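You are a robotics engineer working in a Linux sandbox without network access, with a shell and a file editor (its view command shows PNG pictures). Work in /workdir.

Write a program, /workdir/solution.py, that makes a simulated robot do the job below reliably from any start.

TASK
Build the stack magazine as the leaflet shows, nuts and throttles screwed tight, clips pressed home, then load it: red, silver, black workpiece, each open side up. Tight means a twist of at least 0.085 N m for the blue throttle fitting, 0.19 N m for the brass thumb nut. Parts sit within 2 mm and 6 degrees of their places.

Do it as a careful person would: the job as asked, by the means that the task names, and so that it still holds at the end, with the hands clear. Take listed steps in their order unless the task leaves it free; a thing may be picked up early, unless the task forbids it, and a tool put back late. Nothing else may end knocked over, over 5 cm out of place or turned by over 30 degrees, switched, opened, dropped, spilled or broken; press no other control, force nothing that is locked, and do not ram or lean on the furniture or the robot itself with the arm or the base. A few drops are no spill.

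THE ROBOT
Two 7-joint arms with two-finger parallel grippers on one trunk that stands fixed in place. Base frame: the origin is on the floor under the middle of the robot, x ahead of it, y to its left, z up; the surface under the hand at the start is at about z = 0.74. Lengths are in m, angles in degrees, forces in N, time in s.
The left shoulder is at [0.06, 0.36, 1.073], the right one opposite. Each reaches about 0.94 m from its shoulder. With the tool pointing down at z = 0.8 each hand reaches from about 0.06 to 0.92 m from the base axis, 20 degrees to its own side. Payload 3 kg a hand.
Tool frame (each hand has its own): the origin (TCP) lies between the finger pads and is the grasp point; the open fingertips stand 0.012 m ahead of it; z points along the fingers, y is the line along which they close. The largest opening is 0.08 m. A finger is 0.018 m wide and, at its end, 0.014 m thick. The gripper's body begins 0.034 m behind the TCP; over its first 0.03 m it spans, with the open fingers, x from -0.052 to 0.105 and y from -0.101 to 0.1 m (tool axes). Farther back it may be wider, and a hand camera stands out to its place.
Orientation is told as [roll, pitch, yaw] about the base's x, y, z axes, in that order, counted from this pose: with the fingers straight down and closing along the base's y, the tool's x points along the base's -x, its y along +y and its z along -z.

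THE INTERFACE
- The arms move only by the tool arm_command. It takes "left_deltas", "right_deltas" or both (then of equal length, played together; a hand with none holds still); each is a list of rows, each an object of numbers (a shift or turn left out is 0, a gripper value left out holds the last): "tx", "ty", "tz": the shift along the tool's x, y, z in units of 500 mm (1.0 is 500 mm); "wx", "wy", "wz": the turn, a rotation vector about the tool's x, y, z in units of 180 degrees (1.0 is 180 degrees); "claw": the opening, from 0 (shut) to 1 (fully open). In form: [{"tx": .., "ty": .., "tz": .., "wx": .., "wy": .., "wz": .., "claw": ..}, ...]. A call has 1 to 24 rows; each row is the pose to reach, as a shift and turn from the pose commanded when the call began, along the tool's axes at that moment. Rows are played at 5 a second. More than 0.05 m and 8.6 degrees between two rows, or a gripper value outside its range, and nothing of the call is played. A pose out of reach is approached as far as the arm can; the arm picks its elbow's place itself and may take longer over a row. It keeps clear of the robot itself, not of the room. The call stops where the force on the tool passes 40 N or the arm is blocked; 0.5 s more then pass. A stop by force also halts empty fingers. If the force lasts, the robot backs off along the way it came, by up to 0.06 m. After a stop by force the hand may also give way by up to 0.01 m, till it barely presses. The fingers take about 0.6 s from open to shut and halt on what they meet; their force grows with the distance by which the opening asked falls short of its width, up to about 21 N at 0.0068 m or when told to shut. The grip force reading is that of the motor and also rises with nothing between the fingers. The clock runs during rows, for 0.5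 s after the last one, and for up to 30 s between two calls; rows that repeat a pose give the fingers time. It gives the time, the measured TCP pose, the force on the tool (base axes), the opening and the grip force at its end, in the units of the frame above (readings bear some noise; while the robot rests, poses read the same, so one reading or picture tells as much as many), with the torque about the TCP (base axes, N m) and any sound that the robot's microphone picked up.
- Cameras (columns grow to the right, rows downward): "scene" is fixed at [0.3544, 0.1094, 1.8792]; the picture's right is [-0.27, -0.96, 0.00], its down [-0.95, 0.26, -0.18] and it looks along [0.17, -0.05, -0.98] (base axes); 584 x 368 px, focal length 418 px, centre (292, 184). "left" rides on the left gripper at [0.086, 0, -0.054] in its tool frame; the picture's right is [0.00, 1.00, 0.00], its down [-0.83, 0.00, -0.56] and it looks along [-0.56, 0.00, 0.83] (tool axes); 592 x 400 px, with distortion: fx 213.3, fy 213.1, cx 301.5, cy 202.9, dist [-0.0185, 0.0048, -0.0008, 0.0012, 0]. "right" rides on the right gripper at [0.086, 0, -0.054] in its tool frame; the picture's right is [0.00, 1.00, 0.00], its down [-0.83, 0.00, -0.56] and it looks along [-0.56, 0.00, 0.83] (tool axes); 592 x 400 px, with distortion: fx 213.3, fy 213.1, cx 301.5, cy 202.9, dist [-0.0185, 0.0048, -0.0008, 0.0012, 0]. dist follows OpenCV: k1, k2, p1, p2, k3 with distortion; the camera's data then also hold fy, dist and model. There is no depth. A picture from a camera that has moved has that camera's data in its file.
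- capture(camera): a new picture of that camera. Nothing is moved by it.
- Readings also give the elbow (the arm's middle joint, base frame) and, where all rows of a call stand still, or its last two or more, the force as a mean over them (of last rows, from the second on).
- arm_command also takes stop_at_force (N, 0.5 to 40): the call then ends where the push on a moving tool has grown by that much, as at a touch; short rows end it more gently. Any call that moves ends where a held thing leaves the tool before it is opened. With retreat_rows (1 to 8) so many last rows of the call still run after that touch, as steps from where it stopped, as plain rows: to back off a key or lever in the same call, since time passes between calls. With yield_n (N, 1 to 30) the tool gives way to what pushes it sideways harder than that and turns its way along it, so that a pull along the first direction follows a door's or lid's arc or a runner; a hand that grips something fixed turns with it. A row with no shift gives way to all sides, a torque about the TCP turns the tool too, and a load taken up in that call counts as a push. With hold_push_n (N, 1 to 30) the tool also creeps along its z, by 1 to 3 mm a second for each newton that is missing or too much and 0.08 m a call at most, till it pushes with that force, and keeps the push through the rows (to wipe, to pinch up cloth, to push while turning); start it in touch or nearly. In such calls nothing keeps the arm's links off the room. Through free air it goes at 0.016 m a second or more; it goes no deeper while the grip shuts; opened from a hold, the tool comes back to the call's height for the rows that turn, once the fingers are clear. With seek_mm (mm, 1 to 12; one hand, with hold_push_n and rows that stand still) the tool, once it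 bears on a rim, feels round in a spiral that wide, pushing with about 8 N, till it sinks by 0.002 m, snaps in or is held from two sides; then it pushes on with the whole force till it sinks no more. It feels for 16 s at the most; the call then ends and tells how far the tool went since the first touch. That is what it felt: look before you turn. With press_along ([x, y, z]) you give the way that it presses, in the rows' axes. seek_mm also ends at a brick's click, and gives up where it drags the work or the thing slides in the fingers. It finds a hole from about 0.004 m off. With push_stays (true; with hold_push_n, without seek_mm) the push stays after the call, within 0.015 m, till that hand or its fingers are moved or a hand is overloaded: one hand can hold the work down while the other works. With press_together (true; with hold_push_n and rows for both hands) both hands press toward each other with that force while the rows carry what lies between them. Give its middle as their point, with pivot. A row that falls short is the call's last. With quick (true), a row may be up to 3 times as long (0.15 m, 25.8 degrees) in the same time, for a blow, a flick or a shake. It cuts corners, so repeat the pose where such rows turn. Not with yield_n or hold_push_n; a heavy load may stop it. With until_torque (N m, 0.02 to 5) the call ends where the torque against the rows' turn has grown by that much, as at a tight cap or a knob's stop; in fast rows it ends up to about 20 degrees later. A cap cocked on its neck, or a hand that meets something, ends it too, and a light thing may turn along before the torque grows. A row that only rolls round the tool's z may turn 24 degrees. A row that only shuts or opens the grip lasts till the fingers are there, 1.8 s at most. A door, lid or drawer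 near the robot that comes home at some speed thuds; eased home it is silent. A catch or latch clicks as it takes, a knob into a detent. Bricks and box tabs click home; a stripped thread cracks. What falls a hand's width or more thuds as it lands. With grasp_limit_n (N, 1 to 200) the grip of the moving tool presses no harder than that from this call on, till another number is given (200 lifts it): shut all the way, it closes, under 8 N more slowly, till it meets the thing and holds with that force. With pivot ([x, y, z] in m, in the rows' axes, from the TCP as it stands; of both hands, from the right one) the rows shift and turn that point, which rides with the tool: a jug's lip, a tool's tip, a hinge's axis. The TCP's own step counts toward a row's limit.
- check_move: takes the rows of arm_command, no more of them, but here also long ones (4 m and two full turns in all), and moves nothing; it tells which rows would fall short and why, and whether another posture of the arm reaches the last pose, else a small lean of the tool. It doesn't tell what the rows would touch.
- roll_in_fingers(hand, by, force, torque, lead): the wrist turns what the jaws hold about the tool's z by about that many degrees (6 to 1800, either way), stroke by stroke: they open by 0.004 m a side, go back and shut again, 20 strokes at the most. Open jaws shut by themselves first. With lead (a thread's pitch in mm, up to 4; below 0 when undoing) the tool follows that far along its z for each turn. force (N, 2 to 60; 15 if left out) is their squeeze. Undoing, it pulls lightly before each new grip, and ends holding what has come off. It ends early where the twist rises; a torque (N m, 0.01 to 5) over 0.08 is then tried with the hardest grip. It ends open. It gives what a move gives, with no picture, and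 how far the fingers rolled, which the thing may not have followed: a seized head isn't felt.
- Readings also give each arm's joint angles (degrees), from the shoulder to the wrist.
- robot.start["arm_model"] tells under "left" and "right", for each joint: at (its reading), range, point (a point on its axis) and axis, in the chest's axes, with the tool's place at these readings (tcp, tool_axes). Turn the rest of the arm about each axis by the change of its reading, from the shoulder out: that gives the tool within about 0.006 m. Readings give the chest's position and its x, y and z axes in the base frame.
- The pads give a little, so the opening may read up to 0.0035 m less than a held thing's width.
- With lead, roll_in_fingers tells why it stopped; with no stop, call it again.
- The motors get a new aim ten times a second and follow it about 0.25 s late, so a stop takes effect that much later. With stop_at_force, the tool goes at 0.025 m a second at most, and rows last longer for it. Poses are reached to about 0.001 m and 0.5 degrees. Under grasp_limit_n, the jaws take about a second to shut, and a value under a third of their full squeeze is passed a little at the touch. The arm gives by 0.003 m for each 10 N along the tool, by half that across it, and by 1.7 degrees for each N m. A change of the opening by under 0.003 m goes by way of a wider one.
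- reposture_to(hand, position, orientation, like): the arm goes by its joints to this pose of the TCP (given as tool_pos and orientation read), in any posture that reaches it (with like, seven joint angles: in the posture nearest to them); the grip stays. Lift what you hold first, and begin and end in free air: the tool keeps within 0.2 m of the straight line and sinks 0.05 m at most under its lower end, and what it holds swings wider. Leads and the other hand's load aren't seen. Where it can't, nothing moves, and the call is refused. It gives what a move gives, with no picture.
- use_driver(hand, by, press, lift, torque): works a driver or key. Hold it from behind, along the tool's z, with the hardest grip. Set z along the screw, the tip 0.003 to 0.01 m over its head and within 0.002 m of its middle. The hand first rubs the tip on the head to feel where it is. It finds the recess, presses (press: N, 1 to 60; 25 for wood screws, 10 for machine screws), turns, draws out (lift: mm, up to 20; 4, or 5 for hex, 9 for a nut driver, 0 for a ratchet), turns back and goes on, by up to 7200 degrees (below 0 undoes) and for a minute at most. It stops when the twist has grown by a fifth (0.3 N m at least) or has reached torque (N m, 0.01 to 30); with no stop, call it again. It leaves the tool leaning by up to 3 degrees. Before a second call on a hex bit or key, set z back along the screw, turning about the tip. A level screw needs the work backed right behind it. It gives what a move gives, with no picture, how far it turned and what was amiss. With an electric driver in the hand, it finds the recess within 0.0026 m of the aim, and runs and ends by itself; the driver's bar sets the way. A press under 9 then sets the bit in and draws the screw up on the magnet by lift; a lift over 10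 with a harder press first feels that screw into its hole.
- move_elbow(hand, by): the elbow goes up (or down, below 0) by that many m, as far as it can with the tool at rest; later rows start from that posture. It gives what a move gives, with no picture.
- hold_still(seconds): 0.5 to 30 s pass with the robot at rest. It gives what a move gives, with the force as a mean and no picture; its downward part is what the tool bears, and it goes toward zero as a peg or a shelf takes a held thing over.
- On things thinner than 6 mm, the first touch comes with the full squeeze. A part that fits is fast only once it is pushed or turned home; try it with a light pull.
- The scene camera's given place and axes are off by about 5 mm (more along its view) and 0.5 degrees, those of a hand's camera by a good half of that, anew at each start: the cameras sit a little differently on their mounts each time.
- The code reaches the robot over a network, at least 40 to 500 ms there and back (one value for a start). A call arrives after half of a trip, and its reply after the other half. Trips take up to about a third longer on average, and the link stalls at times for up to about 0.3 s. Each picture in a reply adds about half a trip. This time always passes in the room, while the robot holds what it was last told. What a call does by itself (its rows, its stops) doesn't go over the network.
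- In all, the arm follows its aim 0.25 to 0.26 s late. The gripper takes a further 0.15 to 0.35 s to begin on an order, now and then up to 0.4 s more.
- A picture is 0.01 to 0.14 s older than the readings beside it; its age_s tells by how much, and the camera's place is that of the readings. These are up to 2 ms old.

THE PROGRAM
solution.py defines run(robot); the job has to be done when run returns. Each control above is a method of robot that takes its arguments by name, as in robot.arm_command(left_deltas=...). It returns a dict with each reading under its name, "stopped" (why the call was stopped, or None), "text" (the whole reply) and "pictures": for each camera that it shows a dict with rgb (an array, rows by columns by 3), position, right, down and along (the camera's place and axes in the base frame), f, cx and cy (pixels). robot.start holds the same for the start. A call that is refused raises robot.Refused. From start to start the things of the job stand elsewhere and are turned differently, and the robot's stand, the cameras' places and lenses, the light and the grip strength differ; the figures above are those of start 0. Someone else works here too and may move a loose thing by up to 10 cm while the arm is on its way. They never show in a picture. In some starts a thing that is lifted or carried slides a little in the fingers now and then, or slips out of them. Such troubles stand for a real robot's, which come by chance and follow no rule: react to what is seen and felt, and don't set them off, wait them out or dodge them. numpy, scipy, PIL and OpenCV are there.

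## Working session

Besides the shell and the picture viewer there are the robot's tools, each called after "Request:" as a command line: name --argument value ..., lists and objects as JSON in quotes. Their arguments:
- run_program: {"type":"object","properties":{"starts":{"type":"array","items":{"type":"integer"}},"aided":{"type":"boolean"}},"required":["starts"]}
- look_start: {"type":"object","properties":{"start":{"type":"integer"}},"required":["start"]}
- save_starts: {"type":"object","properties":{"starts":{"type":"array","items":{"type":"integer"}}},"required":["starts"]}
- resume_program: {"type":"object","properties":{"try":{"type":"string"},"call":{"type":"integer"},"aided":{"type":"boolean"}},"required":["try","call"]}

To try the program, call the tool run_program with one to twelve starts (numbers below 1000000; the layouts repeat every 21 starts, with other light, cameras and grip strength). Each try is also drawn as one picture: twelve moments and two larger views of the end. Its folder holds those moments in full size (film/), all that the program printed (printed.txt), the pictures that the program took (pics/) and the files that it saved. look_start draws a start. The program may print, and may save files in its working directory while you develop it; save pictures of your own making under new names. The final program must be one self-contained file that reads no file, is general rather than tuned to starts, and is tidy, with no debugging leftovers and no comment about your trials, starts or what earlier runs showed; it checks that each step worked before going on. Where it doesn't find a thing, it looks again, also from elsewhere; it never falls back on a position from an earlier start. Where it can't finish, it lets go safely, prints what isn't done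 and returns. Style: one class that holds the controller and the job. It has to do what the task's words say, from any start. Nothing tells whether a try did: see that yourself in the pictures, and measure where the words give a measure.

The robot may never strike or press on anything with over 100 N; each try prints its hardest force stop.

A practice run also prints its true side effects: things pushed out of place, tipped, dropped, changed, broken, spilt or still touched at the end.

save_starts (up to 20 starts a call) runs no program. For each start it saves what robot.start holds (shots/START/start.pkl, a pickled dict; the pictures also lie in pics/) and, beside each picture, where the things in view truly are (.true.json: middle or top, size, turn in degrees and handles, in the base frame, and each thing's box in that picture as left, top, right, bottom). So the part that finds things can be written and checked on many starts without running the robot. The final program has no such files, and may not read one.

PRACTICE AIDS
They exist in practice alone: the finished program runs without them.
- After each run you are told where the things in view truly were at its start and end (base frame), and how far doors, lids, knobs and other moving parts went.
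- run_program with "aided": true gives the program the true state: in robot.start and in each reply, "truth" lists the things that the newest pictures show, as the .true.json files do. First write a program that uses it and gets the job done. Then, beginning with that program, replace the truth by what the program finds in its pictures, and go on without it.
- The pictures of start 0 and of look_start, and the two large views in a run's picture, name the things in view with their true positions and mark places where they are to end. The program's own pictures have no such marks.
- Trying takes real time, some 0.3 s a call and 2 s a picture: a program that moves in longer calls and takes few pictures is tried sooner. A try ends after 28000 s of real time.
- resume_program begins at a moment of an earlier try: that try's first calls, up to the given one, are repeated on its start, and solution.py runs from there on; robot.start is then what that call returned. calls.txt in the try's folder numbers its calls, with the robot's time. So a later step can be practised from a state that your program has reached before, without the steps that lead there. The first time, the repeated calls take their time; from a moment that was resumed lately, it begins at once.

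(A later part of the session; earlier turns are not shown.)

```bash
cd /workdir; ls; wc -l dev/src/*.py
```

```text
dev
pics
runs
shots
solution.py
start0
v
   252 dev/src/a_geom.py
   295 dev/src/b_see.py
   481 dev/src/c_plan.py
   805 dev/src/d_job.py
   131 dev/src/z_dev.py
  1964 total
```

```bash
cd /workdir/dev; cat src/a_geom.py
```

```text
"""Builds the stack magazine of the leaflet and loads it, guided by the two hand cameras and by touch."""
import re
from contextlib import suppress
from functools import cache
from itertools import product
from types import SimpleNamespace as Record

import cv2
import numpy as np
from numpy.linalg import inv, norm
from scipy.optimize import linprog
from scipy.spatial.transform import Rotation

MM = 1e-3
AXES = np.eye(3)
UP = AXES[2]
HANDS = ("left", "right")
TABLE = 0.74
DOWN = np.diag([-1.0, 1.0, -1.0, 1.0])


# ---------------------------------------------------------------- poses (4 x 4, in m and degrees)

def pose(point=(0, 0, 0), rotation=AXES):
    result = np.eye(4)
    result[:3, :3], result[:3, 3] = rotation, point
    return result


def shift(x=0.0, y=0.0, z=0.0):
    return pose((x, y, z))


def turn(axis, degrees):
    return pose(rotation=Rotation.from_euler(axis, degrees, degrees=True).as_matrix())


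def twist(step):
    return pose(step[:3], Rotation.from_rotvec(step[3:]).as_matrix())


def untwist(frame):
    return np.r_[frame[:3, 3], Rotation.from_matrix(frame[:3, :3]).as_rotvec()]


def apply(frame, points):
    return points @ frame[:3, :3].T + frame[:3, 3]


def heading(frame):
    return np.degrees(np.arctan2(frame[1, 0] - frame[0, 1], frame[0, 0] + frame[1, 1]))


def angle(frame):
    return np.degrees(norm(untwist(frame)[3:]))


def distance(first, second):
    """How far apart two frames lie, seen from above."""
    return norm((first - second)[:2, 3])


def wrap(degrees, period=360):
    return (degrees + period / 2) % period - period / 2


MOUNT = pose((0.086, 0, -0.0537), Rotation.from_matrix([[0, -0.827, -0.562], [1, 0, 0], [0, -0.562, 0.827]]).as_matrix())


# ---------------------------------------------------------------- shapes (given in mm)

def solid(form, low, high, colour, axis=2, sharp=1.0):
    low, high = np.array(low) * MM, np.array(high) * MM
    return Record(form=form, low=np.minimum(low, high), high=np.maximum(low, high), colour=colour, axis=axis,
                  sharp=sharp)


def box(x0, x1, y0, y1, z0, z1, colour=None, sharp=1.0):
    return solid("box", (x0, y0, z0), (x1, y1, z1), colour, sharp=sharp)


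def rod(x, y, radius, z0, z1, colour, sharp=1.0):
    return solid("rod", (x - radius, y - radius, z0), (x + radius, y + radius, z1), colour, sharp=sharp)


def bar(x0, x1, z, radius, colour, sharp=1.0):
    return solid("rod", (x0, -radius, z - radius), (x1, radius, z + radius), colour, 0, sharp)


def ring(x, y, z, radius, colour=None, sharp=1.0):
    """The rim of a hole or of a spot on a level face."""
    return solid("ring", (x - radius, y - radius, z), (x + radius, y + radius, z), colour, sharp=sharp)


def moved(shape, frame):
    """The shape shifted by a frame that is turned by whole half turns at most."""
    corners = [apply(frame, np.array([s.low, s.high])) for s in shape]
    return [Record(**{**vars(s), "low": ends.min(0), "high": ends.max(0)}) for s, ends in zip(shape, corners)]


def outline(shape, eye, step):
    """Points on the edges that face the eye, with their tangents and their worth for a fit."""
    found = []

    def line(a, b, worth):
        length = norm(b - a)
        count, inset = int(length / step + 1.37), min(0.0012 / length, 0.3)
        along = inset + (np.arange(count) + 0.5) / count * (1 - 2 * inset)
        found.append((a + along[:, None] * (b - a), np.tile((b - a) / length, (count, 1)), np.full(count, worth)))

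    for s in shape:
        middle, half = (s.low + s.high) / 2, (s.high - s.low) / 2
        if s.form == "box":
            for k, a, b in product(range(3), (-1, 1), (-1, 1)):
                i, j = (k + 1) % 3, (k + 2) % 3
                edge = middle + AXES[i] * half * a + AXES[j] * half * b
                sight = (eye - edge) / norm(eye - edge)
                facing = sight[i] * a, sight[j] * b
                if max(facing) > 0.06:
                    line(edge - AXES[k] * half, edge + AXES[k] * half, s.sharp * (0.4 if min(facing) > 0 else 1))
            continue
        k, i, j = s.axis, (s.axis + 1) % 3, (s.axis + 2) % 3
        phase = np.linspace(0, 2 * np.pi, max(int(2 * np.pi * half[i] / step), 12), endpoint=False)
        spokes = np.outer(np.cos(phase), AXES[i]) + np.outer(np.sin(phase), AXES[j])
        for end in (1,) if s.form == "ring" else (-1, 1):
            rim = middle + AXES[k] * half * end + half[i] * spokes
            cap, side = (eye - rim)[:, k] * end > 0, np.sum((eye - rim) * spokes, 1) > 0
            worth = cap if s.form == "ring" else np.where(cap & side, 0.4, cap | side)
            found.append((rim, np.cross(AXES[k], spokes), worth * s.sharp))
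        across = (eye - middle) * (1 - AXES[k])
        if s.form == "rod" and norm(across) > 1.3 * half[i]:
            near, across = half[i] / norm(across), across / norm(across)
            for side in (-1, 1):
                edge = middle + half[i] * (near * across + side * np.sqrt(1 - near ** 2) * np.cross(AXES[k], across))
                line(edge - AXES[k] * half, edge + AXES[k] * half, s.sharp)
    points, tangents, worth = (np.concatenate(column) for column in zip(*found))
    return points[worth > 0], tangents[worth > 0], worth[worth > 0]


def trace(shape, origin, rays):
    """How many lengths of each ray lie before the shape (inf if it misses), and which solid it meets."""
    rays = np.where(np.abs(rays) < 1e-12, 1e-12, rays)
    depth, which = np.full(len(rays), np.inf), np.full(len(rays), -1)
    for index, s in enumerate(shape):
        if s.form == "ring" and not s.colour:
            continue
        skin = np.array([1e-4, 1e-4, -1e-4 if s.form == "ring" else 1e-4])
        a, b = (s.low + skin - origin) / rays, (s.high - skin - origin) / rays
        enter, leave = np.minimum(a, b).max(1), np.maximum(a, b).min(1)
        if s.form != "box":
            plane = [(s.axis + 1) % 3, (s.axis + 2) % 3]
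            offset, slope = (origin - (s.low + s.high) / 2)[..., plane], rays[:, plane]
            radius = (s.high - s.low)[plane[0]] / 2 - 1e-4
            square, mixed = np.sum(slope * slope, 1), np.sum(slope * offset, 1)
            spread = mixed ** 2 - square * (np.sum(offset * offset, -1) - radius ** 2)
            root = np.sqrt(np.maximum(spread, 0))
            enter = np.maximum(enter, (-mixed - root) / square)
            leave = np.where(spread > 0, np.minimum(leave, (-mixed + root) / square), -1)
        hit = (leave > enter) & (leave > 0) & (enter <= depth)
        depth[hit], which[hit] = enter[hit], index
    return depth, which


def hidden(shape, eye, points):
    rays = points - eye
    return trace(shape, eye, rays)[0] < 1 - 0.0006 / norm(rays, axis=1)


def gripper(gap):
    """The fingers at this opening and the body behind them, in the tool frame."""
    shape = [box(-36, 33, -101, 101, -90, -35.5)]
    for side in (-1, 1):
        for inner, outer, half, z0, z1 in ((-2.5, 15.5, 10.5, -12, 13), (2, 22, 11.5, -25, -12), (4, 28, 12.5, -40, -25)):
            shape.append(box(-half, half, side * (gap * 500 + inner), side * (gap * 500 + outer), z0, z1))
    return shape


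def plate_shape():
    shape = [box(-180, 180, -48, 48, 3.5, 13.2, "grey"), box(-168.3, -165.8, -8.7, 8.7, 13.2, 26.5, "black")]
    for u in (-154, -66):
        shape.append(box(u - 8.7, u + 8.7, -11.8, 11.8, 13.2, 20.2, "black"))
        shape += [box(u - 8.7, u + 8.7, side * 11.8, side * 14.7, 13.2, 30, "black") for side in (-1, 1)]
    for side in (-1, 1):
        shape += [rod(80 + side * 38, side * 29.5, 2.7, 13.2, 60.5, "grey", 0.5),
                  rod(80 - side * 38, side * 29.5, 2.7, 13.2, 22, "grey", 0.5),
                  rod(165, side * 18, 2.1, 13.2, 20.7, "grey", 0.5)]
    return shape


SHAPES = {
    "plate": plate_shape(),
    "holder": [box(-190, 60, -24, 24, 0, 13.8, "teal"), bar(-47, 47, 25, 9, "grey")],
    "rail": [box(-74.5, 74.5, -8, 8, 0, 27, "gold"), ring(-38, 0, 27, 3.4), ring(38, 0, 27, 3.4)],
    "stop": [box(-8.8, 8.8, -27.6, 27.6, 0, 24, "red"), rod(0, -7, 1.8, 24, 30.5, "grey"), rod(0, 7, 1.8, 24, 30.5, "grey")],
    "pusher": [box(-25.7, 48, -20.3, 20.3, 0, 21.5, "grey"), box(-48, -25.7, -20.3, 20.3, 0, 13.2, "grey"),
               ring(-38, 0, 13.2, 3.4, "black")],
    "cylinder": [box(-55, -33, -11, 11, 0, 22, "grey"), box(33, 55, -11, 11, 0, 22, "grey"), bar(-33, 33, 11, 9, "grey"),
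                 bar(55, 74, 11, 2.8, "grey", 0.5), box(74, 90, -7, 7, 8, 14.4, "grey"), ring(82, 0, 14.4, 3.5),
                 ring(-44, 0, 22, 4.9), ring(44, 0, 22, 4.9)],
    "throttle": [rod(0, 0, 4.5, 0, 6, "grey", 0.5), rod(0, 0, 8, 6, 20, "grey", 0.5), rod(0, 0, 7.5, 20, 32.2, "black"),
                 rod(0, 0, 6.4, 32.2, 35, "blue"), ring(0, 0, 35, 2.2)],
    "pin": [rod(0, 0, 6.9, 17.5, 31.5, "orange"), rod(0, 0, 2.6, 0, 17.5, "grey", 0.5)],
    "sensor": [box(-7.7, 7.7, -12.6, 12.6, 0, 24.3, "green"), bar(-10.7, -7.7, 14.5, 5.7, "black", 0.5),
               bar(-11, -10.5, 14.5, 4.6, "any", 0),
               *(box(x, x + 2.7, -half, half, 24, 24.5, "grey", 0) for x, half in ((-3.7, 1.5), (-1, 2.8), (1.7, 4.1)))],
    "reed": [box(-5.6, 5.6, -11.6, 11.6, 13.3, 22.4, "black"), box(-5.6, 5.6, 9, 11.9, 0, 13.3, "black", 0.5),
             box(-5.6, 5.6, -11.9, -9, 0, 13.3, "black", 0.5), ring(0, 0, 22.9, 1.9, "brass")],
    "bridge": [box(-51, 51, -39, 39, 0, 7.7, "navy"), rod(0, 0, 29, 7.7, 20, "navy"), ring(0, 0, 20, 25.5, "any"),
               ring(38, 29.5, 7.7, 3.6), ring(-38, -29.5, 7.7, 3.6)],
    "nut": [rod(0, 0, 12.1, 9, 21, "brass"), rod(0, 0, 7.6, 0, 9, "brass"), ring(0, 0, 21, 3.2)],
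    "tube": [rod(0, 0, 25, 0, 70, "clear"), ring(0, 0, 70, 21.9)],
    **{f"{name} workpiece": [rod(0, 0, 19.55, 0, 25, colour), ring(0, 0, 25, 16.9), ring(0, 0, 25, 12)]
       for name, colour in (("red", "red"), ("silver", "grey"), ("black", "black"))},
}
# Patches (middle, half length, half width) on top and bottom faces that hold a white arrow or a dark hole.
MARKS = {"sensor": [(0, 0, 24.3, 3, 8, True), (0, -7, 0, 3.3, 3.3, False), (0, 7, 0, 3.3, 3.3, False)],
         "cylinder": [(-44, 0, 22, 7.5, 7.5, False), (44, 0, 22, 7.5, 7.5, False)]}


# ---------------------------------------------------------------- pictures

def project(view, points):
    """Pixels of points given in the camera's frame."""
    depth = np.maximum(points[..., 2], 1e-4)
    x, y = np.clip(points[..., 0] / depth, -3, 3), np.clip(points[..., 1] / depth, -3, 3)
    k1, k2, p1, p2, k3 = view.dist
    r2 = x * x + y * y
    gain = 1 + r2 * (k1 + r2 * (k2 + r2 * k3))
    return np.stack([view.fx * (x * gain + 2 * p1 * x * y + p2 * (r2 + 2 * x * x)) + view.cx,
                     view.fy * (y * gain + p1 * (r2 + 2 * y * y) + 2 * p2 * x * y) + view.cy], -1)


def sample(image, pixels, smooth=cv2.INTER_LINEAR):
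    pixels = pixels.astype(np.float32)
    return cv2.remap(image, pixels[..., 0], pixels[..., 1], smooth, borderMode=cv2.BORDER_REPLICATE)


def find_edges(view, pixels, normals, reach):
    """The offset along each normal of the best colour edge near it, and that edge's contrast."""
    steps = np.arange(-reach - 1.5, reach + 1.51, 0.5)
    lines = pixels[:, None] + steps[None, :, None] * normals[:, None]
    along = (normals[:, ::-1] * [1, -1])[:, None]
    profile = sum(sample(view.image, lines + k * along, cv2.INTER_CUBIC) for k in (-1, 0, 1)) / 3
    slope, steps = (profile[:, 3:] - profile[:, :-3]) / 1.5, (steps[4:-1] + steps[1:-4]) / 2
    light = slope.mean(2)
    contrast = np.sqrt(light ** 2 + 3 * ((slope - light[..., None]) ** 2).sum(2))
    contrast /= profile.mean((1, 2))[:, None] + 0.5 * view.level
    before, here, after = contrast[:, :-2], contrast[:, 1:-1], contrast[:, 2:]
    offsets = steps + 0.25 * (before - after) / np.minimum(before - 2 * here + after, -1e-9)
    merit = np.where((here >= before) & (here > after), here * np.exp(-0.5 * (steps / (0.6 * reach)) ** 2), 0)
    best = np.arange(len(merit)), merit.argmax(1)
    return np.where(merit[best] > 0, offsets[best], 0), np.where(merit[best] > 0, here[best], 0)
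```

```bash
cd /workdir/dev; cat src/b_see.py
```

```text
# Log ratios red/green and blue/green and log brightness, all against the table: centre and spread.
PALETTE = [
    ("table", (0.0, 0.0, -0.2), (0.03, 0.03, 0.4)), ("grey", (0.12, 0.11, 0.0), (0.04, 0.04, 0.5)),
    ("black", (0.07, 0.15, -1.8), (0.1, 0.1, 0.4)), ("clear", (-0.01, 0.16, -0.15), (0.035, 0.04, 0.2)),
    ("teal", (-0.18, 0.19, -0.55), (0.05, 0.04, 0.35)), ("gold", (0.25, -0.43, -0.2), (0.07, 0.1, 0.5)),
    ("brass", (0.36, -0.9, -0.4), (0.09, 0.2, 0.6)), ("orange", (0.72, -0.55, -0.3), (0.12, 0.15, 0.5)),
    ("red", (0.9, 0.04, -0.5), (0.2, 0.08, 0.5)), ("red", (1.8, 0.12, -1.0), (0.45, 0.12, 0.7)),
    ("green", (-0.32, -0.17, -0.55), (0.08, 0.06, 0.4)), ("navy", (-0.16, 0.7, -1.1), (0.12, 0.17, 0.45)),
    ("blue", (-0.8, 0.7, -0.55), (0.25, 0.14, 0.4)),
]
COLOURS = list(dict.fromkeys(name for name, _, _ in PALETTE)) + ["any"]
UNSEEN = COLOURS.index("any")


def camera(view):
    return view.tool @ view.mount


def sight_lines(view, pixels):
    """Rays through the pixels, in the camera's frame."""
    lens = np.array([[view.fx, 0, view.cx], [0, view.fy, view.cy], [0, 0, 1]])
    flat = cv2.undistortPoints(pixels.reshape(-1, 1, 2).astype(float), lens, np.array(view.dist, float))[:, 0]
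    return np.c_[flat, np.ones(len(flat))]


def grid(xs, ys):
    return np.stack(np.meshgrid(xs, ys), -1)


def at_height(points, height):
    return np.concatenate([points, np.full(points.shape[:-1] + (1,), height)], -1)


def tones(view):
    light = np.log(view.image + 4)
    return np.dstack([light[..., 0] - light[..., 1], light[..., 2] - light[..., 1], light.mean(2)])


def table_tone(views):
    """How the green table looks to the camera that took these views."""
    spots, seen = at_height(grid(np.arange(0.4, 0.85, 0.006), np.arange(-0.45, 0.35, 0.006)), TABLE), []
    for view in views:
        pixels = project(view, apply(inv(camera(view)), spots))
        seen.append(sample(tones(view), pixels)[np.all((pixels > 0) & (pixels < [590, 260]), -1)])
    seen = np.concatenate(seen)
    greyness = seen[:, 0] + seen[:, 1]
    tone = np.median(seen[greyness < np.median(greyness)], 0)
    for _ in range(3):
        tone = seen[norm(seen[:, :2] - tone[:2], axis=1) < 0.04].mean(0)
    return tone


def label_colours(view, table):
    """Gives the view a picture of indices into COLOURS; the robot's own fingers count as unseen."""
    tone = (tones(view) - table).astype(np.float32)
    coarse = tone[::4, ::4]
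    bare = (norm(coarse[..., :2], axis=-1) < 0.05).astype(np.float32)
    light = cv2.GaussianBlur(coarse[..., 2] * bare, (0, 0), 10) / (cv2.GaussianBlur(bare, (0, 0), 10) + 0.003)
    tone[..., 2] -= cv2.resize(light, tone.shape[1::-1])
    misfit = [np.log1p((((tone - np.float32(centre)) / np.float32(spread)) ** 2).sum(2) / 8) * 5.5 + np.log(spread).sum()
              for _, centre, spread in PALETTE]
    view.labels = np.uint8([COLOURS.index(name) for name, _, _ in PALETTE])[np.argmin(misfit, 0)]
    rows, columns = view.labels.shape
    rays = sight_lines(view, grid(np.arange(1.5, columns, 4), np.arange(1.5, rows, 4))) @ view.mount[:3, :3].T
    own = np.isfinite(trace(gripper(view.gap), view.mount[:3, 3], rays)[0]).reshape(coarse.shape[:2])
    view.labels[cv2.resize(np.uint8(own), (columns, rows), interpolation=cv2.INTER_NEAREST) > 0] = UNSEEN
    view.labels[[0, -1]] = view.labels[:, [0, 1, -1]] = UNSEEN


def labels_at(view, points):
    local = apply(inv(camera(view)), points)
    return np.where(local[..., 2] > 0.02, sample(view.labels, project(view, local), cv2.INTER_NEAREST), UNSEEN)


def nearest_views(views, frame):
    """The four views that show this place best."""
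    spot = frame[None, None, :3, 3] + 0.01 * UP
    showing = [view for view in views if labels_at(view, spot)[0, 0] != UNSEEN]
    return sorted(showing, key=lambda view: norm((inv(camera(view)) @ frame)[:3, 3] * [1.5, 1.5, 1]))[:4]


def colour_map(views, points):
    """For each point the share of the views that show each colour there; near and steep views count most."""
    votes = np.zeros(points.shape[:2] + (len(COLOURS),), np.float32)
    rows, columns = np.indices(points.shape[:2])
    for view in views:
        offset = camera(view)[:3, 3] - points
        votes[rows, columns, labels_at(view, points)] += offset[..., 2] ** 2 / np.sum(offset ** 2, -1) ** 2.5
    votes[..., UNSEEN] = 0.3
    return votes / votes.sum(2, keepdims=True)


def bounds(shape, frame=np.eye(4)):
    corners = apply(frame, np.array([c for s in shape for c in product(*zip(s.low, s.high))]))
    return corners.min(0), corners.max(0)


def top_view(shape, frame, spots):
    """The colours (-1 beside the shape) and heights that one sees from straight above at these spots."""
    back = inv(frame)
    origins = apply(back, at_height(spots.reshape(-1, 2), 2.0))
    depth, which = trace(shape, origins, np.tile(-back[:3, 2], (len(origins), 1)))
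    colours = np.array([COLOURS.index(s.colour or "any") for s in shape] + [-1])
    return colours[which].reshape(spots.shape[:2]), 2.0 - depth.reshape(spots.shape[:2])


def around(frame, reach):
    """The square area of the table round a frame."""
    return frame[:2, 3, None] + (-reach, reach)


def match_shape(shape, rest, views, area, period, count, cell, possible):
    """The best few places of a shape that stands as in `rest`, as (score, pose), among the possible spots of the area."""
    radius = norm(np.abs(bounds(shape, rest)).max(0)[:2])
    ticks = np.arange(-int(radius / cell) - 6, int(radius / cell) + 7) * cell
    colours, heights = top_view(shape, rest, grid(ticks, ticks))
    spots = grid(*(np.arange(low - radius, high + radius, cell) for low, high in area))
    shares = colour_map(views, at_height(spots, TABLE + np.median(heights[colours >= 0])))
    apart = cv2.distanceTransform(np.uint8(colours < 0), cv2.DIST_L2, 3) * cell
    border = (apart > 0.003) & (apart < 0.009)
    present = [c for c in np.unique(colours) if 0 <= c < UNSEEN]
    weights = np.sqrt([np.sum(colours == c) for c in present])
    kernels = {c: w / weights.sum() * ((colours == c) / np.sum(colours == c) - 0.6 * border / border.sum())
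               for c, w in zip(present, weights)}
    kernels[COLOURS.index("table")] = 0.25 * (border / border.sum() - (colours >= 0) / np.sum(colours >= 0))
    best, yaws = np.full(spots.shape[:2], -1.0), np.zeros(spots.shape[:2])
    for yaw in np.linspace(0, period, max(1, int(np.radians(period) * radius / 0.008)), endpoint=False):
        spin = cv2.getRotationMatrix2D((len(ticks) // 2,) * 2, -yaw, 1)
        score = sum(cv2.filter2D(shares[..., c], -1, cv2.warpAffine(np.float32(kernel), spin, kernel.shape),
                                 borderType=cv2.BORDER_CONSTANT) for c, kernel in kernels.items())
        yaws[score > best] = yaw
        best = np.maximum(best, score)
    inside = np.all((spots >= np.min(area, 1)) & (spots <= np.max(area, 1)), -1)
    best[~(inside & possible(spots))], found = -1, []
    while len(found) < count and best.max() > -1:
        peak = np.unravel_index(best.argmax(), best.shape)
        found.append((best[peak], shift(*spots[peak], TABLE) @ turn("z", yaws[peak]) @ rest))
        best[top_view(shape, found[-1][1], spots)[0] >= 0] = -1
        best[norm(spots - spots[peak], axis=2) < 0.016] = -1
    return found


# ---------------------------------------------------------------- fitting shapes to pictures

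def covered(view, points, others):
    """Which of these points (base frame) the hand or other parts hide in the view."""
    eye = camera(view)[:3, 3]
    result = hidden(gripper(view.gap), view.mount[:3, 3], apply(inv(view.tool), points))
    for other in others:
        back = inv(other.frame)
        result |= hidden(other.shape, apply(back, eye), apply(back, points))
    return result


def edge_errors(view, part, reach, others, pivot):
    """How far the picture's edges lie from the part's, and how that changes as it moves in the pivot's frame."""
    seen = inv(camera(view)) @ part.frame
    eye = inv(seen)[:3, 3]
    if norm(eye) > 0.5:
        return None
    points, tangents, worth = outline(part.shape, eye, max(0.0015, 0.016 * norm(eye)))
    local = apply(seen, points)
    pixels = project(view, local)
    keep = (local[:, 2] > 0.03) & np.all((pixels > 8) & (pixels < np.array(view.image.shape[1::-1]) - 8), 1)
    keep &= ~hidden(part.shape, eye, points) & ~covered(view, apply(part.frame, points), others)
    if np.sum(keep) < 5:
        return None
    points, tangents, worth, local, pixels = points[keep], tangents[keep], worth[keep], local[keep], pixels[keep]
    normals = (project(view, local + 1e-4 * tangents @ seen[:3, :3].T) - pixels)[:, ::-1] * [1, -1]
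    normals /= norm(normals, axis=1)[:, None] + 1e-12
    slope = np.stack([np.sum((project(view, local + 1e-5 * a) - pixels) * normals, 1) / 1e-5 for a in AXES], 1)
    offsets, contrast = find_edges(view, pixels, normals, reach)
    weights = worth * np.minimum(contrast / (0.03 if part.name == "tube" else 0.07), 1) ** 2 / (1 + (offsets / (0.25 * reach)) ** 2)
    own, levers = slope @ (inv(camera(view)) @ pivot)[:3, :3], apply(inv(pivot) @ part.frame, points)
    return Record(offsets=offsets, weights=weights, worth=worth.sum(), by_part=np.c_[own, np.cross(levers, own)],
                  by_mount=-np.c_[slope, np.cross(local, slope)])


def stiffness(slack):
    """The pull back to a first guess that is good to so many mm (x, y, z) and degrees (about x, y, z)."""
    return 2.0 / (np.maximum(slack, 1e-3) * np.repeat([MM, np.radians(1)], 3)) ** 2


def fit(part, views, slack, reaches, others=(), pivot=None):
    """Moves the part's frame onto the edges in the views and returns the share of its outline that was found."""
    pivot = shift(*part.frame[:3, 3]) if pivot is None else pivot
    guess, prior, change = inv(pivot) @ part.frame, stiffness(slack), np.zeros(6)
    found, wanted = 0.0, 0.0
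    for reach in reaches:
        matrix, vector, found, wanted = np.diag(prior), -prior * change, 0.0, 0.0
        for errors in filter(None, (edge_errors(view, part, reach, others, pivot) for view in views)):
            matrix += errors.by_part.T @ (errors.by_part * errors.weights[:, None])
            vector += errors.by_part.T @ (errors.offsets * errors.weights)
            found, wanted = found + errors.weights.sum(), wanted + errors.worth
        change += np.linalg.solve(matrix, vector)
        part.frame = pivot @ twist(change) @ guess
    return found / (wanted + 1)


def calibrate(mounts, parts, views, reaches):
    """Fits both cameras' mounts, together with the places of parts that stand on the table."""
    prior = np.r_[np.tile(stiffness([5, 5, 5, 2, 2, 2]), 2), np.tile(stiffness([5, 5, 0, 0, 0, 8]), len(parts))]
    for reach in reaches:
        matrix, vector = np.diag(prior), np.zeros(len(prior))
        for (index, part), view in product(enumerate(parts), views):
            errors = edge_errors(view, part, reach, (), part.frame)
            if errors:
                own = np.r_[np.arange(6) + 6 * HANDS.index(view.hand), np.arange(6) + 12 + 6 * index]
                change = np.c_[errors.by_mount, errors.by_part]
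                matrix[np.ix_(own, own)] += change.T @ (change * errors.weights[:, None])
                vector[own] += change.T @ (errors.offsets * errors.weights)
        steps = np.linalg.solve(matrix, vector).reshape(-1, 6)
        for hand, step in zip(HANDS, steps):
            mounts[hand][:] = mounts[hand] @ twist(step)
        for part, step in zip(parts, steps[2:]):
            part.frame = part.frame @ twist(step)


def agreement(part, views, others=()):
    """The share of the part that has its own colours in the views (small patches count more), None if out of sight."""
    colours = np.array([COLOURS.index(s.colour or "any") for s in part.shape] + [UNSEEN])
    expected, shown = [], []
    for view in views:
        corners = apply(inv(camera(view)) @ part.frame, np.array(list(product(*zip(*bounds(part.shape))))))
        pixels, size = project(view, corners), np.array(view.labels.shape[::-1])
        low, high = np.clip(pixels.min(0), 0, size - 1).astype(int), np.clip(pixels.max(0), 0, size - 1).astype(int)
        if corners[:, 2].max() < 0.03 or np.any(high <= low):
            continue
        step = int(np.sqrt(np.prod(high - low) / 4000)) + 1
        pixels = grid(np.arange(low[0], high[0], step), np.arange(low[1], high[1], step)).reshape(-1, 2)
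        eye = inv(part.frame) @ camera(view)
        rays = sight_lines(view, pixels) @ eye[:3, :3].T
        depth, which = trace(part.shape, eye[:3, 3], rays)
        labels = view.labels[pixels[:, 1], pixels[:, 0]]
        keep = (colours[which] != UNSEEN) & (labels != UNSEEN)
        keep[keep] = ~covered(view, apply(part.frame, eye[:3, 3] + depth[keep, None] * rays[keep]), others)
        expected += list(colours[which[keep]])
        shown += list(labels[keep])
    if len(expected) < 25:
        return None
    counts = np.bincount(expected)
    weights = 1 / np.sqrt(counts[expected])
    return np.average(np.equal(expected, shown), weights=weights)


def rate(part, guess, views, slack, others, pivot=None):
    """The part fitted to the views from a first guess, with how well they bear out its edges and its colours."""
    trial = Record(name=part.name, shape=part.shape, frame=guess)
    others = [other for other in others if distance(other.frame, guess) < 0.35]
    trial.support = fit(trial, views, slack, (7, 5, 3, 2.5, 2.5), others, pivot)
    trial.colour = agreement(trial, views, others) or 0.0
    trial.merit = trial.support + trial.colour
    return trial


def vanished(part, view, others):
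    """Whether the part's place is close and wholly in the picture, and shows nothing of its colours."""
    corners = apply(inv(camera(view)) @ part.frame, np.array(list(product(*zip(*bounds(part.shape))))))
    pixels = project(view, corners)
    if norm(corners.mean(0)) > 0.3 or np.any(pixels < 0) or np.any(pixels > view.labels.shape[::-1]):
        return False
    share = agreement(part, [view], others)
    return share is not None and share < 0.1


def open_end_found(workpiece, view):
    """The workpiece's frame, turned over if the end that faces the camera is not as the frame has it."""
    flip = shift(z=bounds(workpiece.shape)[1][2]) @ turn("x", 180)
    facing = max((workpiece.frame, workpiece.frame @ flip), key=lambda frame: (inv(frame) @ camera(view))[2, 3])
    rim = Record(name=workpiece.name, shape=workpiece.shape[1:], frame=facing)
    return facing if fit(rim, [view], (0.3, 0.3, 0, 0, 0, 0), (2.5, 2.5)) > 0.25 else facing @ flip


def arrow_skew(sensor, view):
    """Above zero if the white arrow on the sensor's top tapers toward the sensor's +x, below zero if toward its -x."""
    ticks = np.linspace(-0.0065, 0.0065, 40)
    face = apply(inv(camera(view)) @ sensor.frame, at_height(grid(ticks, ticks), 0.0243))
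    red = sample(view.image, project(view, face))[..., 0]
    widths = np.sum(red > (np.median(red) + red.max()) / 2, 0) + 1e-9
    return np.average((ticks - np.average(ticks, weights=widths)) ** 3, weights=widths) / MM ** 3


def markings(part, view):
    """How well the part's marks bear out its frame: each one on a face in view counts 1 if it shows, -1 if not."""
    seen, ticks, score = inv(camera(view)) @ part.frame, np.linspace(-1, 1, 15), 0.0
    eye = inv(seen)[:3, 3]
    for x, y, z, length, width, white in MARKS.get(part.name, ()):
        if (eye[2] - z * MM) * (1 if z else -1) > 0.25 * norm(eye):
            patch = at_height(grid(x + length * ticks, y + width * ticks), z) * MM
            tone = np.log(sample(view.image, project(view, apply(seen, patch)))[..., int(not white)] + 4)
            contrast = tone.max() - np.percentile(tone, 40) if white else np.percentile(tone, 70) - tone.min()
            score += np.clip(contrast / 0.15 - 2, -1, 1)
    return score
```

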